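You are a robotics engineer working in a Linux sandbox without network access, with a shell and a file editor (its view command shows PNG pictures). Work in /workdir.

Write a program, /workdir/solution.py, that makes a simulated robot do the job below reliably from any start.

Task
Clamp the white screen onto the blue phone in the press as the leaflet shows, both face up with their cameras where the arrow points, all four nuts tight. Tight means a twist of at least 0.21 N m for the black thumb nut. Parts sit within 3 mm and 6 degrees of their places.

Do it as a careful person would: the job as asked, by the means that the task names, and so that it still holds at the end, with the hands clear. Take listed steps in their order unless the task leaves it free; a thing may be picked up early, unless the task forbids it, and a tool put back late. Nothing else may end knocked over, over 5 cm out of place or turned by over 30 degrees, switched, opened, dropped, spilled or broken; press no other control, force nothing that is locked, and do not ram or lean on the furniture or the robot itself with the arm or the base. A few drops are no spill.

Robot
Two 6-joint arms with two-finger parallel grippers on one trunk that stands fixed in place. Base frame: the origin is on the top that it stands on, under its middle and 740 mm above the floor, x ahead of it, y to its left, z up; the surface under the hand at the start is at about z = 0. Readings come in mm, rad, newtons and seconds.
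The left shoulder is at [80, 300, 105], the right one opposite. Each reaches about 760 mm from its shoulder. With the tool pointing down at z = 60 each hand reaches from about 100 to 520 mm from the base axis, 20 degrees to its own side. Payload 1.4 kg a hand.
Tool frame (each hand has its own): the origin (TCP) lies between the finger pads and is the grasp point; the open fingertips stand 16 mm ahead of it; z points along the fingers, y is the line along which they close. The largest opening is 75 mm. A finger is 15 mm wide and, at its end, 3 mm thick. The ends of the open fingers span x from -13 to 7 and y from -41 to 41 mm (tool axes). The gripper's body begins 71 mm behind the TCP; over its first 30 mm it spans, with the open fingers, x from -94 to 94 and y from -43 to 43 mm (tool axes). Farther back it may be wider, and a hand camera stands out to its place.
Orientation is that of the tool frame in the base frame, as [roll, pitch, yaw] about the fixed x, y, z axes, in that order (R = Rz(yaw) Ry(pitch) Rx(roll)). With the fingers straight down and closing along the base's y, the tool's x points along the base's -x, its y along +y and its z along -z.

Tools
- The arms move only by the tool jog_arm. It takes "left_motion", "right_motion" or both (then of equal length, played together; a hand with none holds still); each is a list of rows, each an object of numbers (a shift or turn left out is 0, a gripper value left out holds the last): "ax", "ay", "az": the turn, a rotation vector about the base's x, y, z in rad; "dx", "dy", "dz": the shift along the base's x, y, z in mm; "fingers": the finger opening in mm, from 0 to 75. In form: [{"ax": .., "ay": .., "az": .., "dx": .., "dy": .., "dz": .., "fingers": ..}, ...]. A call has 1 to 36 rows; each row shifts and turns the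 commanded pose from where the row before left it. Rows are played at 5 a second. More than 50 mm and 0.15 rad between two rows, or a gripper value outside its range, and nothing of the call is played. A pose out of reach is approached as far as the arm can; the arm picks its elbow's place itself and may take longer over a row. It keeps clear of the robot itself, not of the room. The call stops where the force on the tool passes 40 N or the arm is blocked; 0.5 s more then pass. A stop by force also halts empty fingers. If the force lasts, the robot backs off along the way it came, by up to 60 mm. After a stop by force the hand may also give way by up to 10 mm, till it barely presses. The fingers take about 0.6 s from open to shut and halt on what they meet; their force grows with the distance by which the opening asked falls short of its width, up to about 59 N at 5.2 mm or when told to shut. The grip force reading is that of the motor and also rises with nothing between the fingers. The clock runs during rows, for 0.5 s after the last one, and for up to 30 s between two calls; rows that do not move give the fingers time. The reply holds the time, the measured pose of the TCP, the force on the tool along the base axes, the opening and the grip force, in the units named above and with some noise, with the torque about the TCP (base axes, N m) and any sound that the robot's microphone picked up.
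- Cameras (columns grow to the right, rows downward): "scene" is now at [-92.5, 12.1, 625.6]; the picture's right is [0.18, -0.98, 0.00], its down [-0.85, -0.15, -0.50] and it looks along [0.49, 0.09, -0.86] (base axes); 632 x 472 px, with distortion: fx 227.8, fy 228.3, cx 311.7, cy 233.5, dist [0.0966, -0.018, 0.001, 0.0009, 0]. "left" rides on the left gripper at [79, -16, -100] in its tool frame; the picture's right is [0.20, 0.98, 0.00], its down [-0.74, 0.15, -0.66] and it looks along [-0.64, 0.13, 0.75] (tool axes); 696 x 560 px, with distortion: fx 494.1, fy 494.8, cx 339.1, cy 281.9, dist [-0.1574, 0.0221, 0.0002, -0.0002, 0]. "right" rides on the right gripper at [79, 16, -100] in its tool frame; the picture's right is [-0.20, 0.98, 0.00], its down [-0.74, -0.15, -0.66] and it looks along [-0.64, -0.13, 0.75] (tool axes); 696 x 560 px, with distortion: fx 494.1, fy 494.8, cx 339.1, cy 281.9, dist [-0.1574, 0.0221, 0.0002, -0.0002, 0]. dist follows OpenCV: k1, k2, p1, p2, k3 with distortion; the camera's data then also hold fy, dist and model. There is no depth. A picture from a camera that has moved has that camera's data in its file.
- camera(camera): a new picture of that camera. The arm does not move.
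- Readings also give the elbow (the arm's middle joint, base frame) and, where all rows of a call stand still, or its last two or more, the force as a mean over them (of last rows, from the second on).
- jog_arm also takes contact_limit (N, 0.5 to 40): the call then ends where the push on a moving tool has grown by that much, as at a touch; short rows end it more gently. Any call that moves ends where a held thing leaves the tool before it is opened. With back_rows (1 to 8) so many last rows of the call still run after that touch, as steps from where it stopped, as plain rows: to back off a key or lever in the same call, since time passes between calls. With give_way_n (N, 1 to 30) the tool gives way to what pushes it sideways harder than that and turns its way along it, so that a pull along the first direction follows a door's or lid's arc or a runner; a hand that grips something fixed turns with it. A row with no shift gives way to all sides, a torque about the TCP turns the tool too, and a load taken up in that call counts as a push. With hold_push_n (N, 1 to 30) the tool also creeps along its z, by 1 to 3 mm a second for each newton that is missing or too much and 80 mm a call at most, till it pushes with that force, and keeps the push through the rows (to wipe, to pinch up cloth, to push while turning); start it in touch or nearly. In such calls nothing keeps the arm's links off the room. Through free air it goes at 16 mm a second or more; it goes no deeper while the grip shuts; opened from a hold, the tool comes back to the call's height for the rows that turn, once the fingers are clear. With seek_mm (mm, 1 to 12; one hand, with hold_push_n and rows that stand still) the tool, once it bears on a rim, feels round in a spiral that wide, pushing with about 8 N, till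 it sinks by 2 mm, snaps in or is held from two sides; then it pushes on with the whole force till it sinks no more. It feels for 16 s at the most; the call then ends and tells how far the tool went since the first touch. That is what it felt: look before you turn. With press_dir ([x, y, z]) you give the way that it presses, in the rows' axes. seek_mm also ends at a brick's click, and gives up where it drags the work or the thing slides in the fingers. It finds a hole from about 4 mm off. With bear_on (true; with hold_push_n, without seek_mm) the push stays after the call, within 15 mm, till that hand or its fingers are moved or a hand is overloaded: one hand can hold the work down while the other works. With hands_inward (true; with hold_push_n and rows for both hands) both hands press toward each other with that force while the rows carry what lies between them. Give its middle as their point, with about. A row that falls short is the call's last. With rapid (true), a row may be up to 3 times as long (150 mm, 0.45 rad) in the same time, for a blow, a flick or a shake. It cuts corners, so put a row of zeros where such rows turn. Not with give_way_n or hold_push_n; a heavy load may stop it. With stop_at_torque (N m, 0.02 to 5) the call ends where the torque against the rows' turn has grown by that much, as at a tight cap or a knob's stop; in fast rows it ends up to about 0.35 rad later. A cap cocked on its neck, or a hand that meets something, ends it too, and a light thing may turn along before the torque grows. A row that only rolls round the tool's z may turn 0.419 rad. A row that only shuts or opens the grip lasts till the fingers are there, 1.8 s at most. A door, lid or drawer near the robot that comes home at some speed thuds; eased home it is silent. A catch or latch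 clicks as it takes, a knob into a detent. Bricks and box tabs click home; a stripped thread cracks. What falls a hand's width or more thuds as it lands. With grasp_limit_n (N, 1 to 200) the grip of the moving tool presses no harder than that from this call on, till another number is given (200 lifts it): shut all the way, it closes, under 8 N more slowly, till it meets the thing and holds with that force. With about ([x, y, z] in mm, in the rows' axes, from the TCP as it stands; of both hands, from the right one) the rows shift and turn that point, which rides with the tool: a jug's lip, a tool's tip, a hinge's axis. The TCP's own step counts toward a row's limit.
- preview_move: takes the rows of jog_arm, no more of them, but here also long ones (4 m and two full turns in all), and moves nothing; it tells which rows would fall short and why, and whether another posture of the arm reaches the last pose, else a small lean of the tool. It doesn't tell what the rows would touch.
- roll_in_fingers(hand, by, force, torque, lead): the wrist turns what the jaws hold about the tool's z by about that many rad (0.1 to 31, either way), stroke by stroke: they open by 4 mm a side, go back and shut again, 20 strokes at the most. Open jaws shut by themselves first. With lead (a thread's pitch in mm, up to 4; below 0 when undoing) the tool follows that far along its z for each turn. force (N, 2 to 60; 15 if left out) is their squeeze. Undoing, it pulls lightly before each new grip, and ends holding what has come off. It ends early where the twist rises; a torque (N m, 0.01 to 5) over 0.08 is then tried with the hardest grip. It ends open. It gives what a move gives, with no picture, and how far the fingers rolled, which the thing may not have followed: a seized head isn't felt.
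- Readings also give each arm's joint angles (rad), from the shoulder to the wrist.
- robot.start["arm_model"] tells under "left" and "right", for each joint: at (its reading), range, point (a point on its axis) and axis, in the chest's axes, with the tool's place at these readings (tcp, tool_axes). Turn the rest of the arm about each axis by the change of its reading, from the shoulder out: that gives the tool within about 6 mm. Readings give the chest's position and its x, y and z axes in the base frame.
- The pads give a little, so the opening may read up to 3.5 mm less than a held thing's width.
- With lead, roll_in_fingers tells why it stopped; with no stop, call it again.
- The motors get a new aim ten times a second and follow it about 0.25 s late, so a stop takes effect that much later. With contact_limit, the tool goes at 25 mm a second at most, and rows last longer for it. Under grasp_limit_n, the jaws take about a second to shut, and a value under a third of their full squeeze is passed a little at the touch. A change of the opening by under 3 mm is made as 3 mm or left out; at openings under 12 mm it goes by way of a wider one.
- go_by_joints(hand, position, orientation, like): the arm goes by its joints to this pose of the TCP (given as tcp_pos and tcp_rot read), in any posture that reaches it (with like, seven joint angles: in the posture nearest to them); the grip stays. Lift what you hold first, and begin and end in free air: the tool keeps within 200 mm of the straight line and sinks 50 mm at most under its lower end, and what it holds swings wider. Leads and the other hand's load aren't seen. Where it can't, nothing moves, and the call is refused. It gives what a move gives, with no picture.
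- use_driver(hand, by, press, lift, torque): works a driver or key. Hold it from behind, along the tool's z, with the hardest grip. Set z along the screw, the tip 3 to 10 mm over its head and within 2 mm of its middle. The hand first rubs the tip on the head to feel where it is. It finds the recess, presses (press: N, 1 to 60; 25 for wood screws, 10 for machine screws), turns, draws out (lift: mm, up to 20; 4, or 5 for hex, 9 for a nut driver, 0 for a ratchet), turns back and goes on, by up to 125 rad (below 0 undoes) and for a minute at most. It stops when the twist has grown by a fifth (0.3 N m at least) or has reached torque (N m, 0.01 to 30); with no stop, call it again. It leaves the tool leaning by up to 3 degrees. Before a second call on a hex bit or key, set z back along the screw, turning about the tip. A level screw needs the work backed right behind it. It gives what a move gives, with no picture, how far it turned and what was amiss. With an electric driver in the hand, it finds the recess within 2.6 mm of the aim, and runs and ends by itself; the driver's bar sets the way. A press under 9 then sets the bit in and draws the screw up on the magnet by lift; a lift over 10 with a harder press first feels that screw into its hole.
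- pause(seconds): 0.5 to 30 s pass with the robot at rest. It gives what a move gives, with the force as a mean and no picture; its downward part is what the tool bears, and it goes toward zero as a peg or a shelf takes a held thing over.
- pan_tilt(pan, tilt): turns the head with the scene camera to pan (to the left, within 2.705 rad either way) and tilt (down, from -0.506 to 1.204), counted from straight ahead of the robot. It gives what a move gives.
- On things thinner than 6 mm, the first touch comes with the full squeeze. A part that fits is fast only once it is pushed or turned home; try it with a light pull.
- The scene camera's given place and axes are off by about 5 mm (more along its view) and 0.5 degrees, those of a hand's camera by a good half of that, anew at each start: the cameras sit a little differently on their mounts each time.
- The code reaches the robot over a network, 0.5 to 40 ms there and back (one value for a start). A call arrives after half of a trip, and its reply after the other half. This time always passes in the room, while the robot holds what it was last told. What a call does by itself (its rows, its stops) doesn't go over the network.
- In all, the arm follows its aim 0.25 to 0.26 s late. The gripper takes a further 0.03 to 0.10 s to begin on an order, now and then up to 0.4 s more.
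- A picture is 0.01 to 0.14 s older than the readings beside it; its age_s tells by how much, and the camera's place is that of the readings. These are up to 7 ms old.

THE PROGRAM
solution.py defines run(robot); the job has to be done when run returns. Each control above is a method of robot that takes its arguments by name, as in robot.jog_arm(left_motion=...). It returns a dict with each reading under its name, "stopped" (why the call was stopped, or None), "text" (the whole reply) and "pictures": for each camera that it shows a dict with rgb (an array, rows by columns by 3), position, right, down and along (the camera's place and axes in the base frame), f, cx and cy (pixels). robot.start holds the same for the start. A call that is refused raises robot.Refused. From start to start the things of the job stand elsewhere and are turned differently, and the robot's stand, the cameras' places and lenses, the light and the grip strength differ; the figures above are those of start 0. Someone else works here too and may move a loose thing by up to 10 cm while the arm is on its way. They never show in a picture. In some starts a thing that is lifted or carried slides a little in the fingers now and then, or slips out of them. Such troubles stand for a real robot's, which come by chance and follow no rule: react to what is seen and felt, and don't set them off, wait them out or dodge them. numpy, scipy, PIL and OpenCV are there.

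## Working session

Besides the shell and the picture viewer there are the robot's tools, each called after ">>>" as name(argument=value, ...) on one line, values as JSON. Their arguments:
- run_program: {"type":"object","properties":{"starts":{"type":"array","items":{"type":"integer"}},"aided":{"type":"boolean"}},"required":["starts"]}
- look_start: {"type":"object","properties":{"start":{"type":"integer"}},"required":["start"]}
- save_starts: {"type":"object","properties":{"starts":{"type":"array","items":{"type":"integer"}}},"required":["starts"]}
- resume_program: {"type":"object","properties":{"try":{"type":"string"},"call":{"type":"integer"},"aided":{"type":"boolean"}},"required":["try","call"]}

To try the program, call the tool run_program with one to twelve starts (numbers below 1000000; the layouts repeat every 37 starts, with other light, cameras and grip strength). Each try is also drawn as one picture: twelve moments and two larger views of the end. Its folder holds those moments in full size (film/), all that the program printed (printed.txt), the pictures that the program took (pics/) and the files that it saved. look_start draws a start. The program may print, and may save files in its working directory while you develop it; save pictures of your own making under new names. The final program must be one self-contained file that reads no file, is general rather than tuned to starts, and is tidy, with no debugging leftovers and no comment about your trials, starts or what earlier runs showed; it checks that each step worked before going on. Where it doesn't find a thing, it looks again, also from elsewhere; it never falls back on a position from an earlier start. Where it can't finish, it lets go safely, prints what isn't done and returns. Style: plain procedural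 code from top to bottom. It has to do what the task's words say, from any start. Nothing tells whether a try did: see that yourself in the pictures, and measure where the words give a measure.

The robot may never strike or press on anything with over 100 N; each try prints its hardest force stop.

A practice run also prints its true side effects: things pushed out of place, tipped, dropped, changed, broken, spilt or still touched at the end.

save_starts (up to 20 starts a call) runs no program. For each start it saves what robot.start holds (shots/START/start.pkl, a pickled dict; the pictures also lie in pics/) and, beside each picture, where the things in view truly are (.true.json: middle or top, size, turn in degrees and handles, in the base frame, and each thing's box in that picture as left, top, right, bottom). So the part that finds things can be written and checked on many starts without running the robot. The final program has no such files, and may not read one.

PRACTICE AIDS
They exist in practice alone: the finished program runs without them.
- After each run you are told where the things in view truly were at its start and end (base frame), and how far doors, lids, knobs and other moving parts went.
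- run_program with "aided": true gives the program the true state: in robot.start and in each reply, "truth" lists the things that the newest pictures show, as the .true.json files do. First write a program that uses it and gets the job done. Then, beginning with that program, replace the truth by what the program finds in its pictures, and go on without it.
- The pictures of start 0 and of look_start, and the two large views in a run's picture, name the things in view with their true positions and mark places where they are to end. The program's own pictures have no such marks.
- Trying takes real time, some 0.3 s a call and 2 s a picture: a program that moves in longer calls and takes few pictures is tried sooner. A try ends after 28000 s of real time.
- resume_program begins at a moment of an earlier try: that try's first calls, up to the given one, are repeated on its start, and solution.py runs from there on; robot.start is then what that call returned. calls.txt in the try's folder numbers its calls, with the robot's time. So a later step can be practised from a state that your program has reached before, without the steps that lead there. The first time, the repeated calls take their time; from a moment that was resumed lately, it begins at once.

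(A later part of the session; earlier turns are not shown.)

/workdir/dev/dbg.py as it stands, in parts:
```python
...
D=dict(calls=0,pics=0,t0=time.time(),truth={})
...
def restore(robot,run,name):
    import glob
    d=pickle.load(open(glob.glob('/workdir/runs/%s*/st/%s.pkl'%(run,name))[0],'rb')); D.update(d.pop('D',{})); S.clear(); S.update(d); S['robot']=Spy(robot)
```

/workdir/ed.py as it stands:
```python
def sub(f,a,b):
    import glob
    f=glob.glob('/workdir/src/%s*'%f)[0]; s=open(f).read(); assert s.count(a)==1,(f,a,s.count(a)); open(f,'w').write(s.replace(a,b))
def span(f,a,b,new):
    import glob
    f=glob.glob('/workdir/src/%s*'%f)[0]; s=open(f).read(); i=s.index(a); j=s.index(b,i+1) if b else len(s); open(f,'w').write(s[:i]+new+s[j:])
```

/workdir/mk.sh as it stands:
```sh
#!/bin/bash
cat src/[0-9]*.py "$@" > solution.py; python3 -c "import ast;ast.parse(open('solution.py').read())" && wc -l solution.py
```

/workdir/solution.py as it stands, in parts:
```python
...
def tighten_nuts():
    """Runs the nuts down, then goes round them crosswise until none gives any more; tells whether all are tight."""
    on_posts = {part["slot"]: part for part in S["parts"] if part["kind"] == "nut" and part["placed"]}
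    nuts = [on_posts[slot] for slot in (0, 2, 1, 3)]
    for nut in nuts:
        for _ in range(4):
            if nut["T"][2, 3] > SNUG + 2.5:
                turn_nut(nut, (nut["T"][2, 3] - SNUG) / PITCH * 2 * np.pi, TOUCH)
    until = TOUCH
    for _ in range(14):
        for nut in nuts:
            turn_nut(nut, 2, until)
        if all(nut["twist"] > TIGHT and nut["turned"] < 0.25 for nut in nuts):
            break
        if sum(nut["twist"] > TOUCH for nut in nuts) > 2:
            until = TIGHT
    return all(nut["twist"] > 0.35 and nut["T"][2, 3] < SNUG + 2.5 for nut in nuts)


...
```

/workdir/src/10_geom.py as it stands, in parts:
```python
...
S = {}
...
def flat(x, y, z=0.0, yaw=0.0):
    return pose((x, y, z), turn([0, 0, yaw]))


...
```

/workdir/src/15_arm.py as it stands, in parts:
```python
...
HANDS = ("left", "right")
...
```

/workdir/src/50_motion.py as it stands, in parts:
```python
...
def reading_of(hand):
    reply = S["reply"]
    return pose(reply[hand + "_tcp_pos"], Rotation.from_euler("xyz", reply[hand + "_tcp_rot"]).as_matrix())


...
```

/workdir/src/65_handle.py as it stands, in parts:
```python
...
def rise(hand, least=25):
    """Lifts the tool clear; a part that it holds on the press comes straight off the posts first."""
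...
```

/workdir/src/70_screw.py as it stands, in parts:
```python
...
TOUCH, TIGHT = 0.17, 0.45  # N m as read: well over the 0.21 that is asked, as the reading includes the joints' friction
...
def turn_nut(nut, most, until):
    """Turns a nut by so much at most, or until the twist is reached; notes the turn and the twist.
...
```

>>> run_program(starts=[138,143])

```text
start 138: the program ran to its end; ended at 1185 s after 794 calls; force stops 0; side effects: none; picture: runs/049_start138/film.png
truly, at the start (base frame, mm): corner stop middle [331.0, 219.0, 7.0], turned 146.0 degrees; corner stop middle [241.0, 58.0, 7.0], turned -167.0 degrees; corner stop middle [85.0, 52.0, 7.0], turned -94.0 degrees; corner stop middle [218.0, 195.0, 7.0], turned 148.0 degrees; blue phone body middle [444.0, 129.0, 15.0], turned -93.0 degrees; white screen middle [429.0, -37.0, 12.0], turned -100.0 degrees; yellow foam pad middle [281.0, 366.0, 5.0], turned -76.0 degrees; red press plate middle [561.0, -406.0, 17.0], turned 18.0 degrees; rubber spring middle [427.0, -200.0, 6.0], turned -63.0 degrees; rubber spring middle [379.0, -259.0, 6.0], turned 10.0 degrees; black thumb nut middle [342.0, -343.0, 7.0], turned 1.0 degrees; black thumb nut middle [221.0, -12.0, 7.0], turned -32.0 degrees; black thumb nut middle [309.0, -285.0, 7.0], turned 154.0 degrees; black thumb nut middle [225.0, -133.0, 7.0], turned 156.0 degrees; leaflet middle [604.0, 29.0, 133.0], turned -92.0 degrees
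truly, at the end (base frame, mm): corner stop middle [295.0, -13.0, 22.0], turned 90.0 degrees; corner stop middle [294.0, -141.0, 22.0], turned -178.0 degrees; red press plate middle [325.0, -78.0, 51.0], turned 90.0 degrees; rubber spring middle [360.0, 20.0, 46.0], turned -113.0 degrees; rubber spring middle [360.0, -176.0, 46.0], turned -98.0 degrees; black thumb nut middle [290.0, 20.0, 59.0], turned 113.0 degrees; black thumb nut middle [290.0, -176.0, 59.0], turned -41.0 degrees; black thumb nut middle [360.0, -176.0, 59.0], turned -29.0 degrees; black thumb nut middle [360.0, 21.0, 59.0], turned 2.0 degrees; leaflet middle [604.0, 29.0, 133.0], turned -92.0 degrees
real 769 0.58 0.58 0.68 0.46
Done: the screen is clamped on the phone and all four nuts are tight.

start 143: the program ran to its end; ended at 1098 s after 713 calls; force stops 0; side effects: none; picture: runs/049_start143/film.png
truly, at the start (base frame, mm): corner stop middle [145.0, -115.0, 7.0], turned -54.0 degrees; corner stop middle [338.0, 133.0, 7.0], turned -77.0 degrees; corner stop middle [217.0, 102.0, 7.0], turned -84.0 degrees; corner stop middle [250.0, 288.0, 7.0], turned 96.0 degrees; blue phone body middle [437.0, 127.0, 15.0], turned -87.0 degrees; white screen middle [450.0, -17.0, 12.0], turned -90.0 degrees; yellow foam pad middle [482.0, 280.0, 5.0], turned -78.0 degrees; red press plate middle [526.0, -446.0, 17.0], turned 92.0 degrees; rubber spring middle [398.0, -110.0, 6.0], turned -152.0 degrees; rubber spring middle [210.0, -200.0, 6.0], turned -26.0 degrees; rubber spring middle [411.0, -203.0, 6.0], turned -128.0 degrees; rubber spring middle [366.0, -207.0, 6.0], turned -58.0 degrees; black thumb nut middle [155.0, -48.0, 7.0], turned 11.0 degrees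; black thumb nut middle [250.0, -76.0, 7.0], turned -161.0 degrees; black thumb nut middle [323.0, -411.0, 7.0], turned 114.0 degrees; black thumb nut middle [221.0, -143.0, 7.0], turned 43.0 degrees
truly, at the end (base frame, mm): corner stop middle [355.0, -142.0, 22.0], turned -90.0 degrees; corner stop middle [294.0, -142.0, 22.0], turned 179.0 degrees; corner stop middle [356.0, -13.0, 22.0], turned -1.0 degrees; corner stop middle [294.0, -13.0, 22.0], turned 92.0 degrees; white screen middle [325.0, -77.0, 24.0], turned -90.0 degrees; yellow foam pad middle [325.0, -76.0, 30.0], turned -90.0 degrees; red press plate middle [325.0, -77.0, 51.0], turned 90.0 degrees; rubber spring middle [360.0, -176.0, 46.0], turned -50.0 degrees; rubber spring middle [290.0, 21.0, 46.0], turned -82.0 degrees; rubber spring middle [360.0, 20.0, 46.0], turned -84.0 degrees; rubber spring middle [290.0, -176.0, 46.0], turned 122.0 degrees; black thumb nut middle [290.0, -176.0, 59.0], turned -143.0 degrees; black thumb nut middle [360.0, 21.0, 59.0], turned 151.0 degrees; black thumb nut middle [290.0, 20.0, 59.0], turned -148.0 degrees; black thumb nut middle [360.0, -176.0, 59.0], turned 176.0 degrees; leaflet middle [617.0, -61.0, 133.0], turned -90.0 degrees
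real 724 0.49 0.50 0.49 0.49
Done: the screen is clamped on the phone and all four nuts are tight.
```

```bash
cd /workdir && grep "NUT\|STANCE" runs/049_start138/log.txt | cut -c1-90 | tail -40; awk '$4=="camera"{printf "%s ",$1}' runs/048_start138/calls.txt | tr ' ' '\n' | tail -60 | tr '\n' ' '; ls dev; ls runs/049_start138/st | grep -v "^p[0-9]"
```

```text
[566 p147] STANCE 0 right 0.0 3.9
[581 p148] NUT 0 [2.  0.2] turned 2.0 twist 0.08 z 52.5
[581 p148] STANCE 2 right 0.0 3.8
[595 p149] NUT 2 [2.  0.2] turned 2.0 twist 0.05 z 52.4
[595 p149] STANCE 1 right 0.0 3.9
[607 p150] NUT 1 [2.  0.2] turned 2.0 twist 0.10 z 51.2
[607 p150] STANCE 3 right 0.1 3.7
[622 p151] NUT 3 [2.  0.2] turned 2.0 twist -0.04 z 52.4
[622 p151] STANCE 0 right 0.0 3.9
[633 p152] NUT 0 [2.  0.2] turned 1.7 twist 0.20 z 52.2
[633 p152] STANCE 2 right 0.0 3.8
[641 p153] NUT 2 [2.  0.2] turned 0.3 twist 0.27 z 52.2
[641 p153] STANCE 1 right 0.0 3.9
[653 p154] NUT 1 [2.  0.2] turned 1.0 twist 0.36 z 51.0
[653 p154] STANCE 3 right 0.1 3.7
[662 p155] NUT 3 [2.  0.2] turned 0.3 twist 0.30 z 52.3
[662 p155] STANCE 0 right 0.0 3.9
[671 p156] NUT 0 [2.  0.5] turned 0.1 twist 0.52 z 51.9
[671 p156] STANCE 2 right 0.0 3.8
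[688 p157] NUT 2 [2.  0.5] turned 0.7 twist 0.49 z 52.3
[688 p157] STANCE 1 right 0.0 3.9
[700 p158] NUT 1 [2.  0.5] turned 0.4 twist 0.49 z 50.2
[700 p158] STANCE 3 right 0.1 3.7
[715 p159] NUT 3 [2.  0.5] turned 0.4 twist 0.49 z 52.7
[715 p159] STANCE 0 right 0.0 3.9
[724 p160] NUT 0 [2.  0.5] turned 0.1 twist 0.52 z 52.8
[724 p160] STANCE 2 right 0.0 3.8
[738 p161] NUT 2 [2.  0.5] turned 0.3 twist 0.48 z 51.4
[738 p161] STANCE 1 right 0.0 3.9
[746 p162] NUT 1 [2.  0.5] turned 0.1 twist 0.54 z 50.6
[746 p162] STANCE 3 right 0.1 3.7
[754 p163] NUT 3 [2.  0.5] turned 0.1 twist 0.53 z 53.4
[754 p163] STANCE 0 right 0.0 3.9
[766 p164] NUT 0 [2.  0.5] turned 0.2 twist 0.68 z 52.5
[766 p164] STANCE 2 right 0.0 3.8
[776 p165] NUT 2 [2.  0.5] turned 0.1 twist 0.46 z 52.3
[776 p165] STANCE 1 right 0.0 3.9
[785 p166] NUT 1 [2.  0.5] turned 0.1 twist 0.58 z 50.3
[785 p166] STANCE 3 right 0.1 3.7
[793 p167] NUT 3 [2.  0.5] turned 0.1 twist 0.58 z 53.1
463 485 489 512 516 539 545 571 576 589 601 613 626 639 647 658 668 680 694 708 723 736 746 757 767 781 790 798 806 818 829 837 846 858 867 877 886 897 906 914 922 934 944 954 964 977 987 996 1005 1017 1027 1035 1044 1058 1068 1076 1084 1093 1104 1112 base.py
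dbg.py
drop.py
e1.py
e10.py
e2.py
e3.py
e4.py
e5.py
e6.py
e7.py
e8.py
e9.py
expl.py
h.py
kin.py
res.py
resl.py
nut.pkl
pad.pkl
phone.pkl
plate.pkl
ready.pkl
screen.pkl
spring.pkl
stop.pkl
```

```bash
cd /workdir && cat dev/res.py | head -30; sed -n '1072,1080p' runs/048_start138/calls.txt; grep -n "def allow_for_lag" -A12 src/50_motion.py; grep -n "def move" -A32 src/50_motion.py
```

```text
# dev only: go on from a saved picture's state
def run(robot):
    import glob
    best=None
    for r,n,kinds in RES:
        d=pickle.load(open('/workdir/runs/%s/st/p%d.pkl'%(r,n),'rb'))
        e=sum(np.abs(np.array(d['reply'][h+'_tcp_pos'])-robot.start[h+'_tcp_pos']).sum() for h in HANDS)
        if best is None or e<best[0]: best=(e,r,d,kinds)
    e,r,d,kinds=best; restore(robot,r,'ready')
    for k in('view','jpg','free'): d.pop(k)
    S.update(d); S.setdefault('slack',0); S['reply']=robot.start; D.update(calls=0,pics=0); tell('resumed',r,'%.1f'%e)
    S['parts']=[p for p in S['parts'] if p['kind']!=kinds[0] or p['placed'] or kinds[0] in SMALL]
    for k,kind in enumerate(kinds):
        if k==0:
            for _ in range(10):
                if count_placed(kind)<KINDS[kind]['count']: fit_one(kind)
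            tell(kind,count_placed(kind))
        else: tell(kind,do_kind(kind))
1072 1505.5 s jog_arm
1073 1506.9 s jog_arm
1074 1508.9 s jog_arm
1075 1509.8 s jog_arm
1076 1509.8 s camera
1077 1510.9 s jog_arm
1078 1512.3 s jog_arm
1079 1513.3 s jog_arm
1080 1515.0 s jog_arm
56:def allow_for_lag(hand):
57-    """In free air, takes up what the tool lacks of its aim, so that the next move makes up for it."""
58-    way = way_between(S["aim"][hand], reading_of(hand))
59-    usual = np.r_[1.5, 1.5, 1.5, 0.008, 0.008, 0.008]
60-    S["aim"][hand] = moved_by(S["aim"][hand], way - 0.65 * np.clip(way, -usual, usual))
61-
62-
63-def settle(hand, T, within, tries=6, fingers=None):
64-    """Brings the tool to T in free air, again and again until it is that near; tells whether nothing stopped it."""
65-    for _ in range(tries):
66-        if move(hand, [T], fingers):
67-            return False
68-        allow_for_lag(hand)
32:def moved_by(T, way):
33-    return pose(T[:3, 3] + way[:3], turn(way[3:]) @ T[:3, :3])
34-
35-
36:def move(hand, poses, fingers=None, step=45.0, rest=1, wait=0, **options):
37-    """Takes the tool through the poses; gives why it stopped, or None. S["aim"] follows the commanded pose."""
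38-    steps, aim, most_turn = [np.zeros(6)] * wait, S["aim"][hand], 0.42 if options.get("rapid") else 0.145
39-    for T in poses:
40-        way = way_between(aim, as_read(hand, T))
41-        count = int(max(np.linalg.norm(way[:3]) / step, np.linalg.norm(way[3:]) / most_turn)) + 1
42-        steps += [way / count] * count
43-        aim = moved_by(aim, way)
44-    steps += [np.zeros(6)] * rest
45-    grip = {} if fingers is None else {"fingers": float(fingers)}
46-    rows = [dict(zip(("dx", "dy", "dz", "ax", "ay", "az"), map(float, way)), **grip) for way in steps]
47-    for first in range(0, len(rows), 36):
48-        reply = S["reply"] = S["robot"].jog_arm(**{hand + "_motion": rows[first:first + 36]}, **options)
49-        if reply["stopped"] or "out of reach" in reply["text"]:
50-            S["aim"][hand] = reading_of(hand)
51-            return reply["stopped"] or "out of reach"
52-    S["aim"][hand] = aim
53-    return None
54-
55-
56-def allow_for_lag(hand):
57-    """In free air, takes up what the tool lacks of its aim, so that the next move makes up for it."""
58-    way = way_between(S["aim"][hand], reading_of(hand))
59-    usual = np.r_[1.5, 1.5, 1.5, 0.008, 0.008, 0.008]
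60-    S["aim"][hand] = moved_by(S["aim"][hand], way - 0.65 * np.clip(way, -usual, usual))
61-
62-
63-def settle(hand, T, within, tries=6, fingers=None):
64-    """Brings the tool to T in free air, again and again until it is that near; tells whether nothing stopped it."""
65-    for _ in range(tries):
66-        if move(hand, [T], fingers):
67-            return False
68-        allow_for_lag(hand)
```

```bash
cd /workdir && cat > dev/nuts.py <<'E'

def run(robot):
    restore(robot,'049_start138','nut'); S['reply']=robot.start; D.update(calls=0,pics=0)
    S['aim']={h:reading_of(h) for h in HANDS}; S['parked']=dict(left=True,right=False); S['held']=None
    on={p['slot']:p for p in S['parts'] if p['kind']=='nut' and p['placed']}
    for n in on.values(): n['T']=flat(*n['T'][:2,3],52); n['twist']=0.4
    rise('right',30)
    for _ in range(3):
        for k in (0,2,1,3): turn_nut(on[k],2,TIGHT)
E
./mk.sh dev/dbg.py dev/nuts.py
```

```text
2403 solution.py
```

>>> resume_program(try="048_start138", call=1117)

```text
start 138: the program ran to its end; ended at 1694 s after 121 calls; force stops 0; side effects: none; picture: runs/050_start138/film.png
truly, at the start (base frame, mm): corner stop middle [331.0, 219.0, 7.0], turned 146.0 degrees; corner stop middle [241.0, 58.0, 7.0], turned -167.0 degrees; corner stop middle [85.0, 52.0, 7.0], turned -94.0 degrees; corner stop middle [218.0, 195.0, 7.0], turned 148.0 degrees; blue phone body middle [444.0, 129.0, 15.0], turned -93.0 degrees; white screen middle [429.0, -37.0, 12.0], turned -100.0 degrees; yellow foam pad middle [281.0, 366.0, 5.0], turned -76.0 degrees; red press plate middle [561.0, -406.0, 17.0], turned 18.0 degrees; rubber spring middle [427.0, -200.0, 6.0], turned -63.0 degrees; rubber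 spring middle [379.0, -259.0, 6.0], turned 10.0 degrees; black thumb nut middle [342.0, -343.0, 7.0], turned 1.0 degrees; black thumb nut middle [221.0, -12.0, 7.0], turned -32.0 degrees; black thumb nut middle [309.0, -285.0, 7.0], turned 154.0 degrees; black thumb nut middle [225.0, -133.0, 7.0], turned 156.0 degrees; leaflet middle [604.0, 29.0, 133.0], turned -92.0 degrees
truly, at the end (base frame, mm): corner stop middle [294.0, -13.0, 22.0], turned 90.0 degrees; corner stop middle [294.0, -141.0, 22.0], turned -178.0 degrees; blue phone body middle [324.0, -77.0, 19.0], turned -90.0 degrees; red press plate middle [325.0, -78.0, 51.0], turned 90.0 degrees; rubber spring middle [360.0, 20.0, 46.0], turned 163.0 degrees; black thumb nut middle [290.0, -176.0, 59.0], turned -44.0 degrees; black thumb nut middle [360.0, 21.0, 59.0], turned -125.0 degrees; black thumb nut middle [290.0, 21.0, 59.0], turned 84.0 degrees; leaflet middle [604.0, 29.0, 133.0], turned -92.0 degrees
```

```bash
cd /workdir && grep "NUT\|  turn \|STOP\|SOUND" runs/050_start138/log.txt | cut -c1-130 | head -50
```

```text
[7 p1]   turn 6.61 0.49 [ 0.5 -0.7  0.6  0.3 -0.2  3.1] [3.2 2.  4.9] 28.8
[10 p1] NUT 0 [2.  0.5] turned 0.1 twist 0.49 z 52.3
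[17 p2]   turn 7.18 0.31 [ 0.4  0.1 -0.8  0.2  0.   2.2] [-0.1  3.5  1.4] 28.5
[18 p2]   turn 7.10 0.22 [ 1.2  0.7 -0.7  0.5 -0.2  2. ] [0.8 1.9 0.4] 28.2
[19 p2]   turn 7.03 0.43 [ 2.   1.  -0.7  0.6 -0.2  3.1] [3.5 5.4 3.5] 28.0
[20 p2]   turn 6.98 0.66 [ 2.3  0.8 -0.8  0.7 -0.2  4.1] [-0.9  1.   0. ] 28.2
[23 p2] NUT 2 [2.  0.5] turned 0.3 twist 0.66 z 51.0
[30 p3]   turn 6.75 0.66 [ 0.6 -1.5  0.1 -0.1  0.   3.7] [-2.7 -1.  -0.4] 28.3
[33 p3] NUT 1 [2.  0.5] turned 0.1 twist 0.66 z 50.7
[38 p4]   turn 6.99 0.39 [ 0.5 -0.4 -0.2 -0.2  0.   2.8] [-1.8 -2.   0.8] 28.2
[39 p4]   turn 6.94 0.60 [ 0.6 -0.6 -0.1 -0.1  0.   3.9] [ 1.9  2.7 -0.5] 28.2
[42 p4] NUT 3 [2.  0.5] turned 0.1 twist 0.60 z 52.8
[47 p5]   turn 6.62 0.48 [ 0.3 -1.7  0.8 -0.1 -0.3  3.3] [2.1 1.9 5.1] 28.8
[50 p5] NUT 0 [2.  0.5] turned 0.1 twist 0.48 z 52.3
[55 p6]   turn 7.19 0.37 [ 0.8 -0.4  0.2  0.2  0.3  2.2] [3.2 5.8 0.6] 28.6
[56 p6]   turn 7.09 0.17 [ 1.2  0.3 -0.   0.  -0.1  1.5] [2.4 3.  0.3] 28.3
[57 p6]   turn 6.81 0.60 [ 2.   0.1 -0.3  0.3 -0.4  3.8] [3.9 4.1 2.6] 28.6
[60 p6] NUT 2 [2.  0.5] turned 0.5 twist 0.60 z 51.7
[65 p7]   turn 6.76 0.66 [ 0.2 -2.   0.2 -0.1  0.   3.8] [-4.2 -0.9  0.5] 28.3
[68 p7] NUT 1 [2.  0.5] turned 0.1 twist 0.66 z 50.5
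[76 p8]   turn 6.99 0.40 [ 2.3  1.   0.5  0.2 -0.3  2.5] [-1.9 -2.   0.8] 28.2
[77 p8]   turn 6.93 0.53 [ 2.6  1.1  0.4  0.2 -0.5  3.5] [-2.2 -3.4 -1.1] 28.2
[80 p8] NUT 3 [2.  0.5] turned 0.1 twist 0.53 z 52.5
[86 p9]   turn 6.62 0.49 [ 1.5 -1.   0.7 -0.3 -0.3  3.4] [-2.  -1.9  0.7] 28.8
[89 p9] NUT 0 [2.  0.5] turned 0.1 twist 0.49 z 52.2
[95 p10]   turn 7.19 0.40 [ 1.2 -0.7 -0.4  0.1 -0.   2.7] [-1.3 -1.9  0.2] 28.6
[96 p10]   turn 7.11 0.31 [ 1.6  0.5 -0.5  0.3 -0.4  2.2] [ 1.5  1.2 -0.3] 28.6
[97 p10]   turn 7.02 0.22 [ 1.7  1.3 -0.4  0.2 -0.4  1.7] [2.  1.8 0.5] 28.2
[98 p10]   turn 6.96 0.42 [ 2.8  1.1 -0.5  0.2 -0.7  3. ] [-2.8 -4.  -0.6] 28.0
[99 p10]   turn 6.91 0.63 [ 3.   0.8 -0.5  0.3 -0.6  4.4] [-1.7 -4.6  0.1] 28.2
[102 p10] NUT 2 [2.  0.5] turned 0.4 twist 0.63 z 51.6
[107 p11]   turn 6.75 0.59 [-0.2 -1.   1.1  0.2  0.3  3.5] [-2.1  0.3  1.3] 28.3
[110 p11] NUT 1 [2.  0.5] turned 0.1 twist 0.59 z 50.4
[117 p12]   turn 6.99 0.33 [ 0.4 -0.7  0.3 -0.  -0.2  2.2] [-3.3 -1.9 -0.2] 28.2
[118 p12]   turn 6.93 0.55 [ 0.6 -0.8  0.6  0.  -0.1  3.6] [3.  4.3 0.7] 28.2
[121 p12] NUT 3 [2.  0.5] turned 0.1 twist 0.55 z 53.1
```

```bash
cd /workdir && python3 - <<'E'
from ed import *
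sub('70','''        if all(nut["twist"] > TIGHT and nut["turned"] < 0.25 for nut in nuts):''','''        if all(nut["twist"] > TIGHT for nut in nuts) and sum(nut["turned"] for nut in nuts) < 0.9:''')
sub('70','''crosswise until none gives any more; tells whether all are tight."""''','''crosswise until they hardly give; tells whether all are tight."""''')
E
./mk.sh dev/dbg.py && grep -n "def tighten_nuts" -A18 solution.py | tail -10
```

```text
2394 solution.py
2218-    for _ in range(14):
2219-        for nut in nuts:
2220-            turn_nut(nut, 2, until)
2221-        if all(nut["twist"] > TIGHT for nut in nuts) and sum(nut["turned"] for nut in nuts) < 0.9:
2222-            break
2223-        if sum(nut["twist"] > TOUCH for nut in nuts) > 2:
2224-            until = TIGHT
2225-    return all(nut["twist"] > 0.35 and nut["T"][2, 3] < SNUG + 2.5 for nut in nuts)
2226-
2227-
```

>>> run_program(starts=[148,149,150,151,152,153,154,155,156,157,158,159])

```text
start 148: the program ran to its end; ended at 1083 s after 710 calls; force stops 0; side effects: none; picture: runs/051_start148/film.png
truly, at the start (base frame, mm): corner stop middle [557.0, 252.0, 7.0], turned 171.0 degrees; corner stop middle [176.0, 160.0, 7.0], turned 20.0 degrees; corner stop middle [358.0, 262.0, 7.0], turned -137.0 degrees; corner stop middle [170.0, -25.0, 7.0], turned -74.0 degrees; blue phone body middle [436.0, 255.0, 15.0], turned -89.0 degrees; white screen middle [440.0, 94.0, 12.0], turned -95.0 degrees; yellow foam pad middle [320.0, 432.0, 5.0], turned -42.0 degrees; red press plate middle [476.0, -317.0, 17.0], turned -5.0 degrees; rubber spring middle [173.0, 68.0, 6.0], turned 103.0 degrees; rubber spring middle [227.0, -330.0, 6.0], turned -16.0 degrees; rubber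 spring middle [318.0, -381.0, 6.0], turned 92.0 degrees; rubber spring middle [189.0, -194.0, 6.0], turned 2.0 degrees; black thumb nut middle [258.0, -209.0, 7.0], turned -111.0 degrees; black thumb nut middle [249.0, -8.0, 7.0], turned 90.0 degrees; black thumb nut middle [235.0, -109.0, 7.0], turned -70.0 degrees; black thumb nut middle [249.0, -274.0, 7.0], turned 168.0 degrees
truly, at the end (base frame, mm): corner stop middle [294.0, -41.0, 22.0], turned -180.0 degrees; red press plate middle [325.0, 22.0, 52.0], turned 90.0 degrees; rubber spring middle [360.0, -76.0, 46.0], turned 75.0 degrees; rubber spring middle [360.0, 120.0, 46.0], turned -178.0 degrees; black thumb nut middle [290.0, -75.0, 59.0], turned 112.0 degrees; black thumb nut middle [290.0, 120.0, 59.0], turned -34.0 degrees; black thumb nut middle [360.0, 121.0, 59.0], turned -74.0 degrees; black thumb nut middle [360.0, -75.0, 59.0], turned -116.0 degrees; leaflet middle [598.0, 1.0, 133.0], turned -92.0 degrees
real 671 0.54 0.58 0.56 0.47
Done: the screen is clamped on the phone and all four nuts are tight.

start 149: the program ran to its end; ended at 1114 s after 736 calls; force stops 1, the hardest at 40 N; side effects: none; picture: runs/051_start149/film.png
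truly, at the start (base frame, mm): corner stop middle [93.0, 3.0, 7.0], turned -15.0 degrees; corner stop middle [239.0, -117.0, 7.0], turned -85.0 degrees; corner stop middle [437.0, -138.0, 7.0], turned -38.0 degrees; corner stop middle [226.0, -51.0, 7.0], turned 140.0 degrees; blue phone body middle [384.0, 151.0, 9.0], turned -95.0 degrees; white screen middle [433.0, -20.0, 12.0], turned -84.0 degrees; yellow foam pad middle [219.0, 289.0, 5.0], turned -74.0 degrees; red press plate middle [433.0, -344.0, 17.0], turned 89.0 degrees; rubber spring middle [237.0, 13.0, 6.0], turned -166.0 degrees; rubber spring middle [261.0, -293.0, 6.0], turned 116.0 degrees; rubber spring middle [249.0, -372.0, 6.0], turned 37.0 degrees; rubber spring middle [224.0, -199.0, 6.0], turned 67.0 degrees; black thumb nut middle [83.0, -104.0, 7.0], turned 26.0 degrees; black thumb nut middle [328.0, -312.0, 7.0], turned 35.0 degrees; black thumb nut middle [326.0, -445.0, 7.0], turned -35.0 degrees; leaflet middle [608.0, -45.0, 133.0], turned -87.0 degrees
truly, at the end (base frame, mm): corner stop middle [295.0, -13.0, 22.0], turned 90.0 degrees; corner stop middle [294.0, -141.0, 22.0], turned 180.0 degrees; red press plate middle [326.0, -78.0, 52.0], turned 90.0 degrees; rubber spring middle [360.0, 20.0, 46.0], turned 168.0 degrees; rubber spring middle [360.0, -175.0, 46.0], turned -172.0 degrees; black thumb nut middle [290.0, -176.0, 59.0], turned 178.0 degrees; black thumb nut middle [360.0, 21.0, 59.0], turned 40.0 degrees; black thumb nut middle [290.0, 20.0, 59.0], turned 22.0 degrees; black thumb nut middle [360.0, -176.0, 59.0], turned -40.0 degrees; leaflet middle [608.0, -45.0, 133.0], turned -87.0 degrees
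real 704 0.53 0.46 0.47 0.49
Done: the screen is clamped on the phone and all four nuts are tight.

start 150: the program ran to its end; ended at 1283 s after 839 calls; force stops 0; side effects: none; picture: runs/051_start150/film.png
truly, at the start (base frame, mm): corner stop middle [204.0, 251.0, 7.0], turned 161.0 degrees; corner stop middle [296.0, 380.0, 7.0], turned -137.0 degrees; corner stop middle [172.0, 142.0, 7.0], turned 125.0 degrees; corner stop middle [403.0, 138.0, 7.0], turned 34.0 degrees; blue phone body middle [391.0, 270.0, 10.0], turned -105.0 degrees; white screen middle [445.0, 25.0, 10.0], turned -81.0 degrees; yellow foam pad middle [142.0, 422.0, 5.0], turned -47.0 degrees; red press plate middle [529.0, -369.0, 17.0], turned 134.0 degrees; rubber spring middle [345.0, -323.0, 6.0], turned 14.0 degrees; rubber spring middle [422.0, -180.0, 6.0], turned 2.0 degrees; rubber spring middle [193.0, -323.0, 6.0], turned -69.0 degrees; black thumb nut middle [171.0, 4.0, 7.0], turned 116.0 degrees; black thumb nut middle [259.0, -128.0, 7.0], turned 152.0 degrees; black thumb nut middle [91.0, -146.0, 7.0], turned 15.0 degrees; leaflet middle [619.0, 23.0, 133.0], turned -90.0 degrees
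truly, at the end (base frame, mm): corner stop middle [295.0, -41.0, 22.0], turned -180.0 degrees; corner stop middle [294.0, 87.0, 22.0], turned 90.0 degrees; red press plate middle [326.0, 22.0, 51.0], turned -90.0 degrees; rubber spring middle [360.0, 120.0, 46.0], turned 31.0 degrees; black thumb nut middle [290.0, 121.0, 59.0], turned 180.0 degrees; black thumb nut middle [360.0, -76.0, 59.0], turned 57.0 degrees; black thumb nut middle [290.0, -75.0, 59.0], turned 131.0 degrees; black thumb nut middle [360.0, 121.0, 59.0], turned 13.0 degrees; leaflet middle [619.0, 23.0, 133.0], turned -90.0 degrees
real 787 0.48 0.58 0.61 0.60
Done: the screen is clamped on the phone and all four nuts are tight.

start 151: the program ran to its end; ended at 1100 s after 741 calls; force stops 0; side effects: none; picture: runs/051_start151/film.png
truly, at the start (base frame, mm): corner stop middle [221.0, -29.0, 7.0], turned 168.0 degrees; corner stop middle [151.0, -49.0, 7.0], turned 97.0 degrees; corner stop middle [467.0, -136.0, 7.0], turned -85.0 degrees; corner stop middle [174.0, 115.0, 7.0], turned -121.0 degrees; blue phone body middle [457.0, 204.0, 14.0], turned -99.0 degrees; white screen middle [428.0, 53.0, 11.0], turned -91.0 degrees; yellow foam pad middle [309.0, 389.0, 5.0], turned 44.0 degrees; red press plate middle [485.0, -373.0, 17.0], turned -95.0 degrees; rubber spring middle [280.0, -193.0, 6.0], turned 106.0 degrees; rubber spring middle [218.0, -184.0, 6.0], turned -19.0 degrees; rubber spring middle [262.0, -377.0, 6.0], turned 161.0 degrees; rubber spring middle [224.0, -254.0, 6.0], turned 50.0 degrees; black thumb nut middle [102.0, -107.0, 7.0], turned -101.0 degrees; black thumb nut middle [376.0, -206.0, 7.0], turned -84.0 degrees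; black thumb nut middle [212.0, -358.0, 7.0], turned 58.0 degrees; black thumb nut middle [167.0, -137.0, 7.0], turned 17.0 degrees
truly, at the end (base frame, mm): corner stop middle [294.0, -92.0, 22.0], turned -180.0 degrees; corner stop middle [294.0, 37.0, 22.0], turned 89.0 degrees; red press plate middle [325.0, -27.0, 51.0], turned -90.0 degrees; rubber spring middle [360.0, 70.0, 46.0], turned -6.0 degrees; rubber spring middle [360.0, -125.0, 46.0], turned 118.0 degrees; black thumb nut middle [290.0, 70.0, 59.0], turned 171.0 degrees; black thumb nut middle [360.0, 70.0, 59.0], turned -145.0 degrees; black thumb nut middle [290.0, -126.0, 59.0], turned 10.0 degrees; black thumb nut middle [360.0, -126.0, 59.0], turned -168.0 degrees; leaflet middle [621.0, -4.0, 133.0], turned -90.0 degrees
real 678 0.50 0.65 0.45 0.45
Done: the screen is clamped on the phone and all four nuts are tight.

start 152: the program ran to its end; ended at 1168 s after 765 calls; force stops 0; side effects: none; picture: runs/051_start152/film.png
truly, at the start (base frame, mm): corner stop middle [201.0, -25.0, 7.0], turned -136.0 degrees; corner stop middle [85.0, 50.0, 7.0], turned 115.0 degrees; corner stop middle [296.0, -232.0, 7.0], turned -65.0 degrees; corner stop middle [150.0, 207.0, 7.0], turned -67.0 degrees; blue phone body middle [273.0, 129.0, 15.0], turned -7.0 degrees; white screen middle [407.0, 34.0, 12.0], turned -47.0 degrees; yellow foam pad middle [13.0, 162.0, 5.0], turned 126.0 degrees; red press plate middle [587.0, -275.0, 17.0], turned 20.0 degrees; rubber spring middle [366.0, -360.0, 6.0], turned -36.0 degrees; rubber spring middle [527.0, -70.0, 6.0], turned 8.0 degrees; rubber spring middle [415.0, -503.0, 6.0], turned 21.0 degrees; rubber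 spring middle [469.0, -491.0, 6.0], turned 80.0 degrees; black thumb nut middle [115.0, -74.0, 7.0], turned -20.0 degrees; black thumb nut middle [490.0, -167.0, 7.0], turned 18.0 degrees; black thumb nut middle [346.0, -289.0, 7.0], turned 113.0 degrees; black thumb nut middle [295.0, -372.0, 7.0], turned 45.0 degrees
truly, at the end (base frame, mm): red press plate middle [355.0, -108.0, 52.0], turned 135.0 degrees; rubber spring middle [261.0, -63.0, 47.0], turned 97.0 degrees; rubber spring middle [311.0, -14.0, 46.0], turned 43.0 degrees; rubber spring middle [449.0, -152.0, 46.0], turned 113.0 degrees; black thumb nut middle [261.0, -63.0, 59.0], turned -44.0 degrees; black thumb nut middle [449.0, -152.0, 59.0], turned 12.0 degrees; black thumb nut middle [400.0, -202.0, 59.0], turned 153.0 degrees; black thumb nut middle [311.0, -14.0, 59.0], turned -23.0 degrees; leaflet middle [549.0, 110.0, 133.0], turned -45.0 degrees
real 711 0.69 0.47 0.47 0.46
Done: the screen is clamped on the phone and all four nuts are tight.

start 153: the program ran to its end; ended at 1075 s after 739 calls; force stops 0; side effects: none; picture: runs/051_start153/film.png
truly, at the start (base frame, mm): corner stop middle [365.0, 415.0, 7.0], turned 63.0 degrees; corner stop middle [581.0, 378.0, 7.0], turned 172.0 degrees; corner stop middle [189.0, 466.0, 7.0], turned -78.0 degrees; corner stop middle [178.0, 80.0, 7.0], turned 79.0 degrees; blue phone body middle [459.0, 336.0, 14.0], turned -82.0 degrees; white screen middle [459.0, 180.0, 12.0], turned -88.0 degrees; yellow foam pad middle [516.0, 488.0, 5.0], turned -48.0 degrees; red press plate middle [540.0, -232.0, 17.0], turned 99.0 degrees; rubber spring middle [322.0, -187.0, 6.0], turned -29.0 degrees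; rubber spring middle [145.0, -182.0, 6.0], turned -80.0 degrees; rubber spring middle [244.0, 85.0, 6.0], turned -130.0 degrees; rubber spring middle [398.0, -34.0, 6.0], turned 90.0 degrees; black thumb nut middle [268.0, -102.0, 7.0], turned 115.0 degrees; black thumb nut middle [160.0, 20.0, 7.0], turned 171.0 degrees; black thumb nut middle [468.0, 52.0, 7.0], turned 52.0 degrees; black thumb nut middle [348.0, -81.0, 7.0], turned -28.0 degrees
truly, at the end (base frame, mm): corner stop middle [294.0, 58.0, 22.0], turned -180.0 degrees; corner stop middle [294.0, 187.0, 22.0], turned 89.0 degrees; red press plate middle [325.0, 122.0, 51.0], turned 90.0 degrees; rubber spring middle [361.0, 220.0, 46.0], turned -23.0 degrees; black thumb nut middle [360.0, 220.0, 59.0], turned 67.0 degrees; black thumb nut middle [290.0, 221.0, 59.0], turned -107.0 degrees; black thumb nut middle [290.0, 24.0, 59.0], turned -26.0 degrees; black thumb nut middle [360.0, 25.0, 59.0], turned -106.0 degrees; leaflet middle [619.0, 123.0, 133.0], turned -90.0 degrees
real 701 0.55 0.49 0.59 0.54
Done: the screen is clamped on the phone and all four nuts are tight.

start 154: the program ran to its end; ended at 1099 s after 694 calls; force stops 0; side effects: none; picture: runs/051_start154/film.png
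truly, at the start (base frame, mm): corner stop middle [452.0, 32.0, 7.0], turned -167.0 degrees; corner stop middle [250.0, 381.0, 7.0], turned 86.0 degrees; corner stop middle [166.0, 123.0, 7.0], turned -24.0 degrees; corner stop middle [151.0, -13.0, 7.0], turned -6.0 degrees; blue phone body middle [357.0, 289.0, 4.0], turned -115.0 degrees; white screen middle [450.0, 133.0, 12.0], turned -90.0 degrees; yellow foam pad middle [515.0, 452.0, 5.0], turned 166.0 degrees; red press plate middle [483.0, -242.0, 17.0], turned -5.0 degrees; rubber spring middle [118.0, -117.0, 6.0], turned 113.0 degrees; rubber spring middle [247.0, -34.0, 6.0], turned -48.0 degrees; rubber spring middle [443.0, -50.0, 6.0], turned -131.0 degrees; rubber spring middle [246.0, -282.0, 6.0], turned 120.0 degrees; black thumb nut middle [341.0, -137.0, 7.0], turned -129.0 degrees; black thumb nut middle [234.0, 183.0, 7.0], turned -87.0 degrees; black thumb nut middle [267.0, -213.0, 7.0], turned -176.0 degrees; black thumb nut middle [214.0, -341.0, 7.0], turned -136.0 degrees
truly, at the end (base frame, mm): corner stop middle [294.0, 8.0, 22.0], turned 180.0 degrees; corner stop middle [294.0, 137.0, 22.0], turned 89.0 degrees; red press plate middle [325.0, 73.0, 51.0], turned 90.0 degrees; rubber spring middle [360.0, 170.0, 46.0], turned 172.0 degrees; black thumb nut middle [360.0, 170.0, 59.0], turned 155.0 degrees; black thumb nut middle [290.0, 170.0, 59.0], turned -40.0 degrees; black thumb nut middle [360.0, -26.0, 59.0], turned -136.0 degrees; black thumb nut middle [290.0, -26.0, 59.0], turned 175.0 degrees; leaflet middle [604.0, 99.0, 133.0], turned -92.0 degrees
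real 699 0.48 0.73 0.52 0.46
Done: the screen is clamped on the phone and all four nuts are tight.

start 155: the program ran to its end; ended at 1105 s after 787 calls; force stops 0; side effects: none; picture: runs/051_start155/film.png
truly, at the start (base frame, mm): corner stop middle [244.0, 64.0, 7.0], turned 8.0 degrees; corner stop middle [333.0, 367.0, 7.0], turned 138.0 degrees; corner stop middle [105.0, 134.0, 7.0], turned 70.0 degrees; blue phone body middle [415.0, 333.0, 15.0], turned -93.0 degrees; white screen middle [421.0, 165.0, 10.0], turned -85.0 degrees; yellow foam pad middle [399.0, 507.0, 5.0], turned -54.0 degrees; red press plate middle [358.0, -260.0, 17.0], turned 99.0 degrees; rubber spring middle [356.0, -79.0, 6.0], turned -62.0 degrees; rubber spring middle [192.0, -160.0, 6.0], turned 134.0 degrees; rubber spring middle [248.0, 135.0, 6.0], turned -161.0 degrees; rubber spring middle [208.0, -286.0, 6.0], turned -150.0 degrees; black thumb nut middle [484.0, 46.0, 7.0], turned 101.0 degrees; black thumb nut middle [281.0, -46.0, 7.0], turned 81.0 degrees; black thumb nut middle [221.0, 2.0, 7.0], turned 99.0 degrees; black thumb nut middle [426.0, 13.0, 7.0], turned -132.0 degrees; leaflet middle [620.0, 212.0, 133.0], turned -90.0 degrees
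truly, at the end (base frame, mm): corner stop middle [294.0, 187.0, 22.0], turned 90.0 degrees; red press plate middle [325.0, 122.0, 51.0], turned 90.0 degrees; rubber spring middle [360.0, 220.0, 46.0], turned -175.0 degrees; black thumb nut middle [290.0, 24.0, 59.0], turned 33.0 degrees; black thumb nut middle [360.0, 220.0, 59.0], turned 93.0 degrees; black thumb nut middle [290.0, 220.0, 59.0], turned 105.0 degrees; black thumb nut middle [360.0, 24.0, 59.0], turned 171.0 degrees; leaflet middle [620.0, 212.0, 133.0], turned -90.0 degrees
real 739 0.50 0.47 0.50 0.57
Done: the screen is clamped on the phone and all four nuts are tight.

start 156: the program ran to its end; ended at 1084 s after 727 calls; force stops 0; side effects: none; picture: runs/051_start156/film.png
truly, at the start (base frame, mm): corner stop middle [216.0, -31.0, 7.0], turned -78.0 degrees; corner stop middle [278.0, 59.0, 7.0], turned -83.0 degrees; corner stop middle [215.0, 181.0, 7.0], turned -95.0 degrees; corner stop middle [168.0, 99.0, 7.0], turned -111.0 degrees; blue phone body middle [432.0, 178.0, 15.0], turned -80.0 degrees; white screen middle [447.0, 17.0, 12.0], turned -89.0 degrees; yellow foam pad middle [255.0, 308.0, 5.0], turned 177.0 degrees; red press plate middle [499.0, -381.0, 17.0], turned -171.0 degrees; rubber spring middle [198.0, -129.0, 6.0], turned 149.0 degrees; rubber spring middle [346.0, -560.0, 6.0], turned 99.0 degrees; rubber spring middle [193.0, -385.0, 6.0], turned -110.0 degrees; rubber spring middle [396.0, -502.0, 6.0], turned 9.0 degrees; black thumb nut middle [341.0, -289.0, 7.0], turned 116.0 degrees; black thumb nut middle [201.0, -243.0, 7.0], turned -61.0 degrees; black thumb nut middle [311.0, -368.0, 7.0], turned -123.0 degrees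; leaflet middle [612.0, 5.0, 133.0], turned -88.0 degrees
truly, at the end (base frame, mm): corner stop middle [356.0, -13.0, 22.0], turned 0.0 degrees; corner stop middle [356.0, -142.0, 22.0], turned -90.0 degrees; corner stop middle [294.0, -14.0, 22.0], turned 89.0 degrees; corner stop middle [294.0, -142.0, 22.0], turned -180.0 degrees; white screen middle [325.0, -78.0, 24.0], turned -90.0 degrees; yellow foam pad middle [325.0, -78.0, 30.0], turned 90.0 degrees; red press plate middle [325.0, -78.0, 51.0], turned -90.0 degrees; rubber spring middle [290.0, -176.0, 46.0], turned -113.0 degrees; rubber spring middle [360.0, 20.0, 46.0], turned -127.0 degrees; rubber spring middle [290.0, 20.0, 46.0], turned 127.0 degrees; black thumb nut middle [290.0, -176.0, 59.0], turned -70.0 degrees; black thumb nut middle [360.0, 21.0, 59.0], turned -136.0 degrees; black thumb nut middle [290.0, 20.0, 59.0], turned -133.0 degrees; black thumb nut middle [360.0, -176.0, 59.0], turned 39.0 degrees; leaflet middle [612.0, 5.0, 133.0], turned -88.0 degrees
real 716 0.66 0.49 0.48 0.80
Done: the screen is clamped on the phone and all four nuts are tight.

start 157: the program ran to its end; ended at 1160 s after 811 calls; force stops 0; side effects: none; picture: runs/051_start157/film.png
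truly, at the start (base frame, mm): corner stop middle [229.0, 378.0, 7.0], turned -46.0 degrees; corner stop middle [163.0, 24.0, 7.0], turned 176.0 degrees; corner stop middle [243.0, 108.0, 7.0], turned 14.0 degrees; corner stop middle [195.0, 198.0, 7.0], turned 32.0 degrees; blue phone body middle [459.0, 149.0, 14.0], turned -104.0 degrees; white screen middle [419.0, -46.0, 9.0], turned -87.0 degrees; yellow foam pad middle [347.0, 171.0, 5.0], turned 96.0 degrees; red press plate middle [442.0, -383.0, 17.0], turned -14.0 degrees; rubber spring middle [191.0, -506.0, 6.0], turned 81.0 degrees; rubber spring middle [307.0, -282.0, 6.0], turned -175.0 degrees; rubber spring middle [200.0, -154.0, 6.0], turned 151.0 degrees; rubber spring middle [244.0, -310.0, 6.0], turned -71.0 degrees; black thumb nut middle [369.0, -498.0, 7.0], turned -86.0 degrees; black thumb nut middle [250.0, -44.0, 7.0], turned -47.0 degrees; leaflet middle [618.0, -32.0, 133.0], turned -90.0 degrees
truly, at the end (base frame, mm): corner stop middle [294.0, -142.0, 22.0], turned -180.0 degrees; corner stop middle [294.0, -13.0, 22.0], turned 90.0 degrees; red press plate middle [326.0, -77.0, 52.0], turned 90.0 degrees; rubber spring middle [360.0, 20.0, 46.0], turned 157.0 degrees; rubber spring middle [360.0, -175.0, 46.0], turned 52.0 degrees; black thumb nut middle [290.0, 20.0, 59.0], turned -110.0 degrees; black thumb nut middle [360.0, -176.0, 59.0], turned -127.0 degrees; black thumb nut middle [360.0, 21.0, 59.0], turned -73.0 degrees; black thumb nut middle [290.0, -176.0, 59.0], turned 176.0 degrees; leaflet middle [618.0, -32.0, 133.0], turned -90.0 degrees
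real 730 0.55 0.45 0.48 0.61
Done: the screen is clamped on the phone and all four nuts are tight.

start 158: the program ran to its end; ended at 1144 s after 798 calls; force stops 0; side effects: none; picture: runs/051_start158/film.png
truly, at the start (base frame, mm): corner stop middle [111.0, 152.0, 7.0], turned -100.0 degrees; corner stop middle [253.0, -148.0, 7.0], turned -42.0 degrees; corner stop middle [227.0, 210.0, 7.0], turned -4.0 degrees; corner stop middle [161.0, -176.0, 7.0], turned -115.0 degrees; blue phone body middle [284.0, 114.0, 15.0], turned -38.0 degrees; white screen middle [424.0, 2.0, 12.0], turned -50.0 degrees; yellow foam pad middle [133.0, 48.0, 5.0], turned -108.0 degrees; red press plate middle [681.0, -264.0, 17.0], turned 83.0 degrees; rubber spring middle [474.0, -466.0, 6.0], turned 92.0 degrees; rubber spring middle [508.0, -183.0, 6.0], turned 11.0 degrees; black thumb nut middle [339.0, -380.0, 7.0], turned 83.0 degrees; black thumb nut middle [221.0, -325.0, 7.0], turned 164.0 degrees; black thumb nut middle [471.0, -311.0, 7.0], turned 13.0 degrees; black thumb nut middle [356.0, -234.0, 7.0], turned -147.0 degrees; leaflet middle [546.0, 118.0, 133.0], turned -46.0 degrees
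truly, at the end (base frame, mm): corner stop middle [379.0, -175.0, 22.0], turned -136.0 degrees; corner stop middle [288.0, -84.0, 22.0], turned 135.0 degrees; corner stop middle [332.0, -41.0, 22.0], turned 45.0 degrees; corner stop middle [422.0, -131.0, 22.0], turned -46.0 degrees; blue phone body middle [356.0, -107.0, 19.0], turned -45.0 degrees; white screen middle [356.0, -108.0, 24.0], turned -45.0 degrees; red press plate middle [356.0, -108.0, 51.0], turned 135.0 degrees; rubber spring middle [449.0, -153.0, 46.0], turned -52.0 degrees; rubber spring middle [261.0, -63.0, 46.0], turned -68.0 degrees; rubber spring middle [400.0, -202.0, 46.0], turned 101.0 degrees; black thumb nut middle [311.0, -14.0, 59.0], turned 128.0 degrees; black thumb nut middle [261.0, -63.0, 59.0], turned 129.0 degrees; black thumb nut middle [400.0, -202.0, 59.0], turned -3.0 degrees; black thumb nut middle [449.0, -152.0, 59.0], turned 65.0 degrees; leaflet middle [546.0, 118.0, 133.0], turned -46.0 degrees
real 748 0.56 0.54 0.46 0.60
Done: the screen is clamped on the phone and all four nuts are tight.

start 159: the program ran to its end; ended at 1011 s after 657 calls; force stops 0; side effects: none; picture: runs/051_start159/film.png
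truly, at the start (base frame, mm): corner stop middle [231.0, 79.0, 7.0], turned -98.0 degrees; corner stop middle [212.0, 494.0, 7.0], turned 32.0 degrees; blue phone body middle [427.0, 342.0, 15.0], turned -94.0 degrees; white screen middle [427.0, 72.0, 1.0], turned -86.0 degrees; yellow foam pad middle [437.0, 418.0, 5.0], turned 178.0 degrees; red press plate middle [437.0, -177.0, 17.0], turned -87.0 degrees; rubber spring middle [245.0, -144.0, 6.0], turned -137.0 degrees; rubber spring middle [326.0, -112.0, 6.0], turned 31.0 degrees; rubber spring middle [192.0, -7.0, 6.0], turned -179.0 degrees; rubber spring middle [165.0, -84.0, 6.0], turned 107.0 degrees; black thumb nut middle [334.0, -231.0, 7.0], turned -118.0 degrees; black thumb nut middle [249.0, 28.0, 7.0], turned -4.0 degrees; black thumb nut middle [90.0, -119.0, 7.0], turned -85.0 degrees; black thumb nut middle [262.0, -255.0, 7.0], turned -161.0 degrees; leaflet middle [616.0, 89.0, 133.0], turned -90.0 degrees
truly, at the end (base frame, mm): corner stop middle [294.0, 58.0, 22.0], turned -179.0 degrees; corner stop middle [294.0, 187.0, 22.0], turned 89.0 degrees; red press plate middle [324.0, 122.0, 52.0], turned -90.0 degrees; rubber spring middle [360.0, 220.0, 46.0], turned -22.0 degrees; black thumb nut middle [290.0, 24.0, 59.0], turned -46.0 degrees; black thumb nut middle [360.0, 221.0, 59.0], turned -122.0 degrees; black thumb nut middle [290.0, 220.0, 59.0], turned -96.0 degrees; black thumb nut middle [360.0, 24.0, 59.0], turned -126.0 degrees; leaflet middle [616.0, 89.0, 133.0], turned -90.0 degrees
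real 636 0.49 0.53 0.47 0.64
Done: the screen is clamped on the phone and all four nuts are tight.
```

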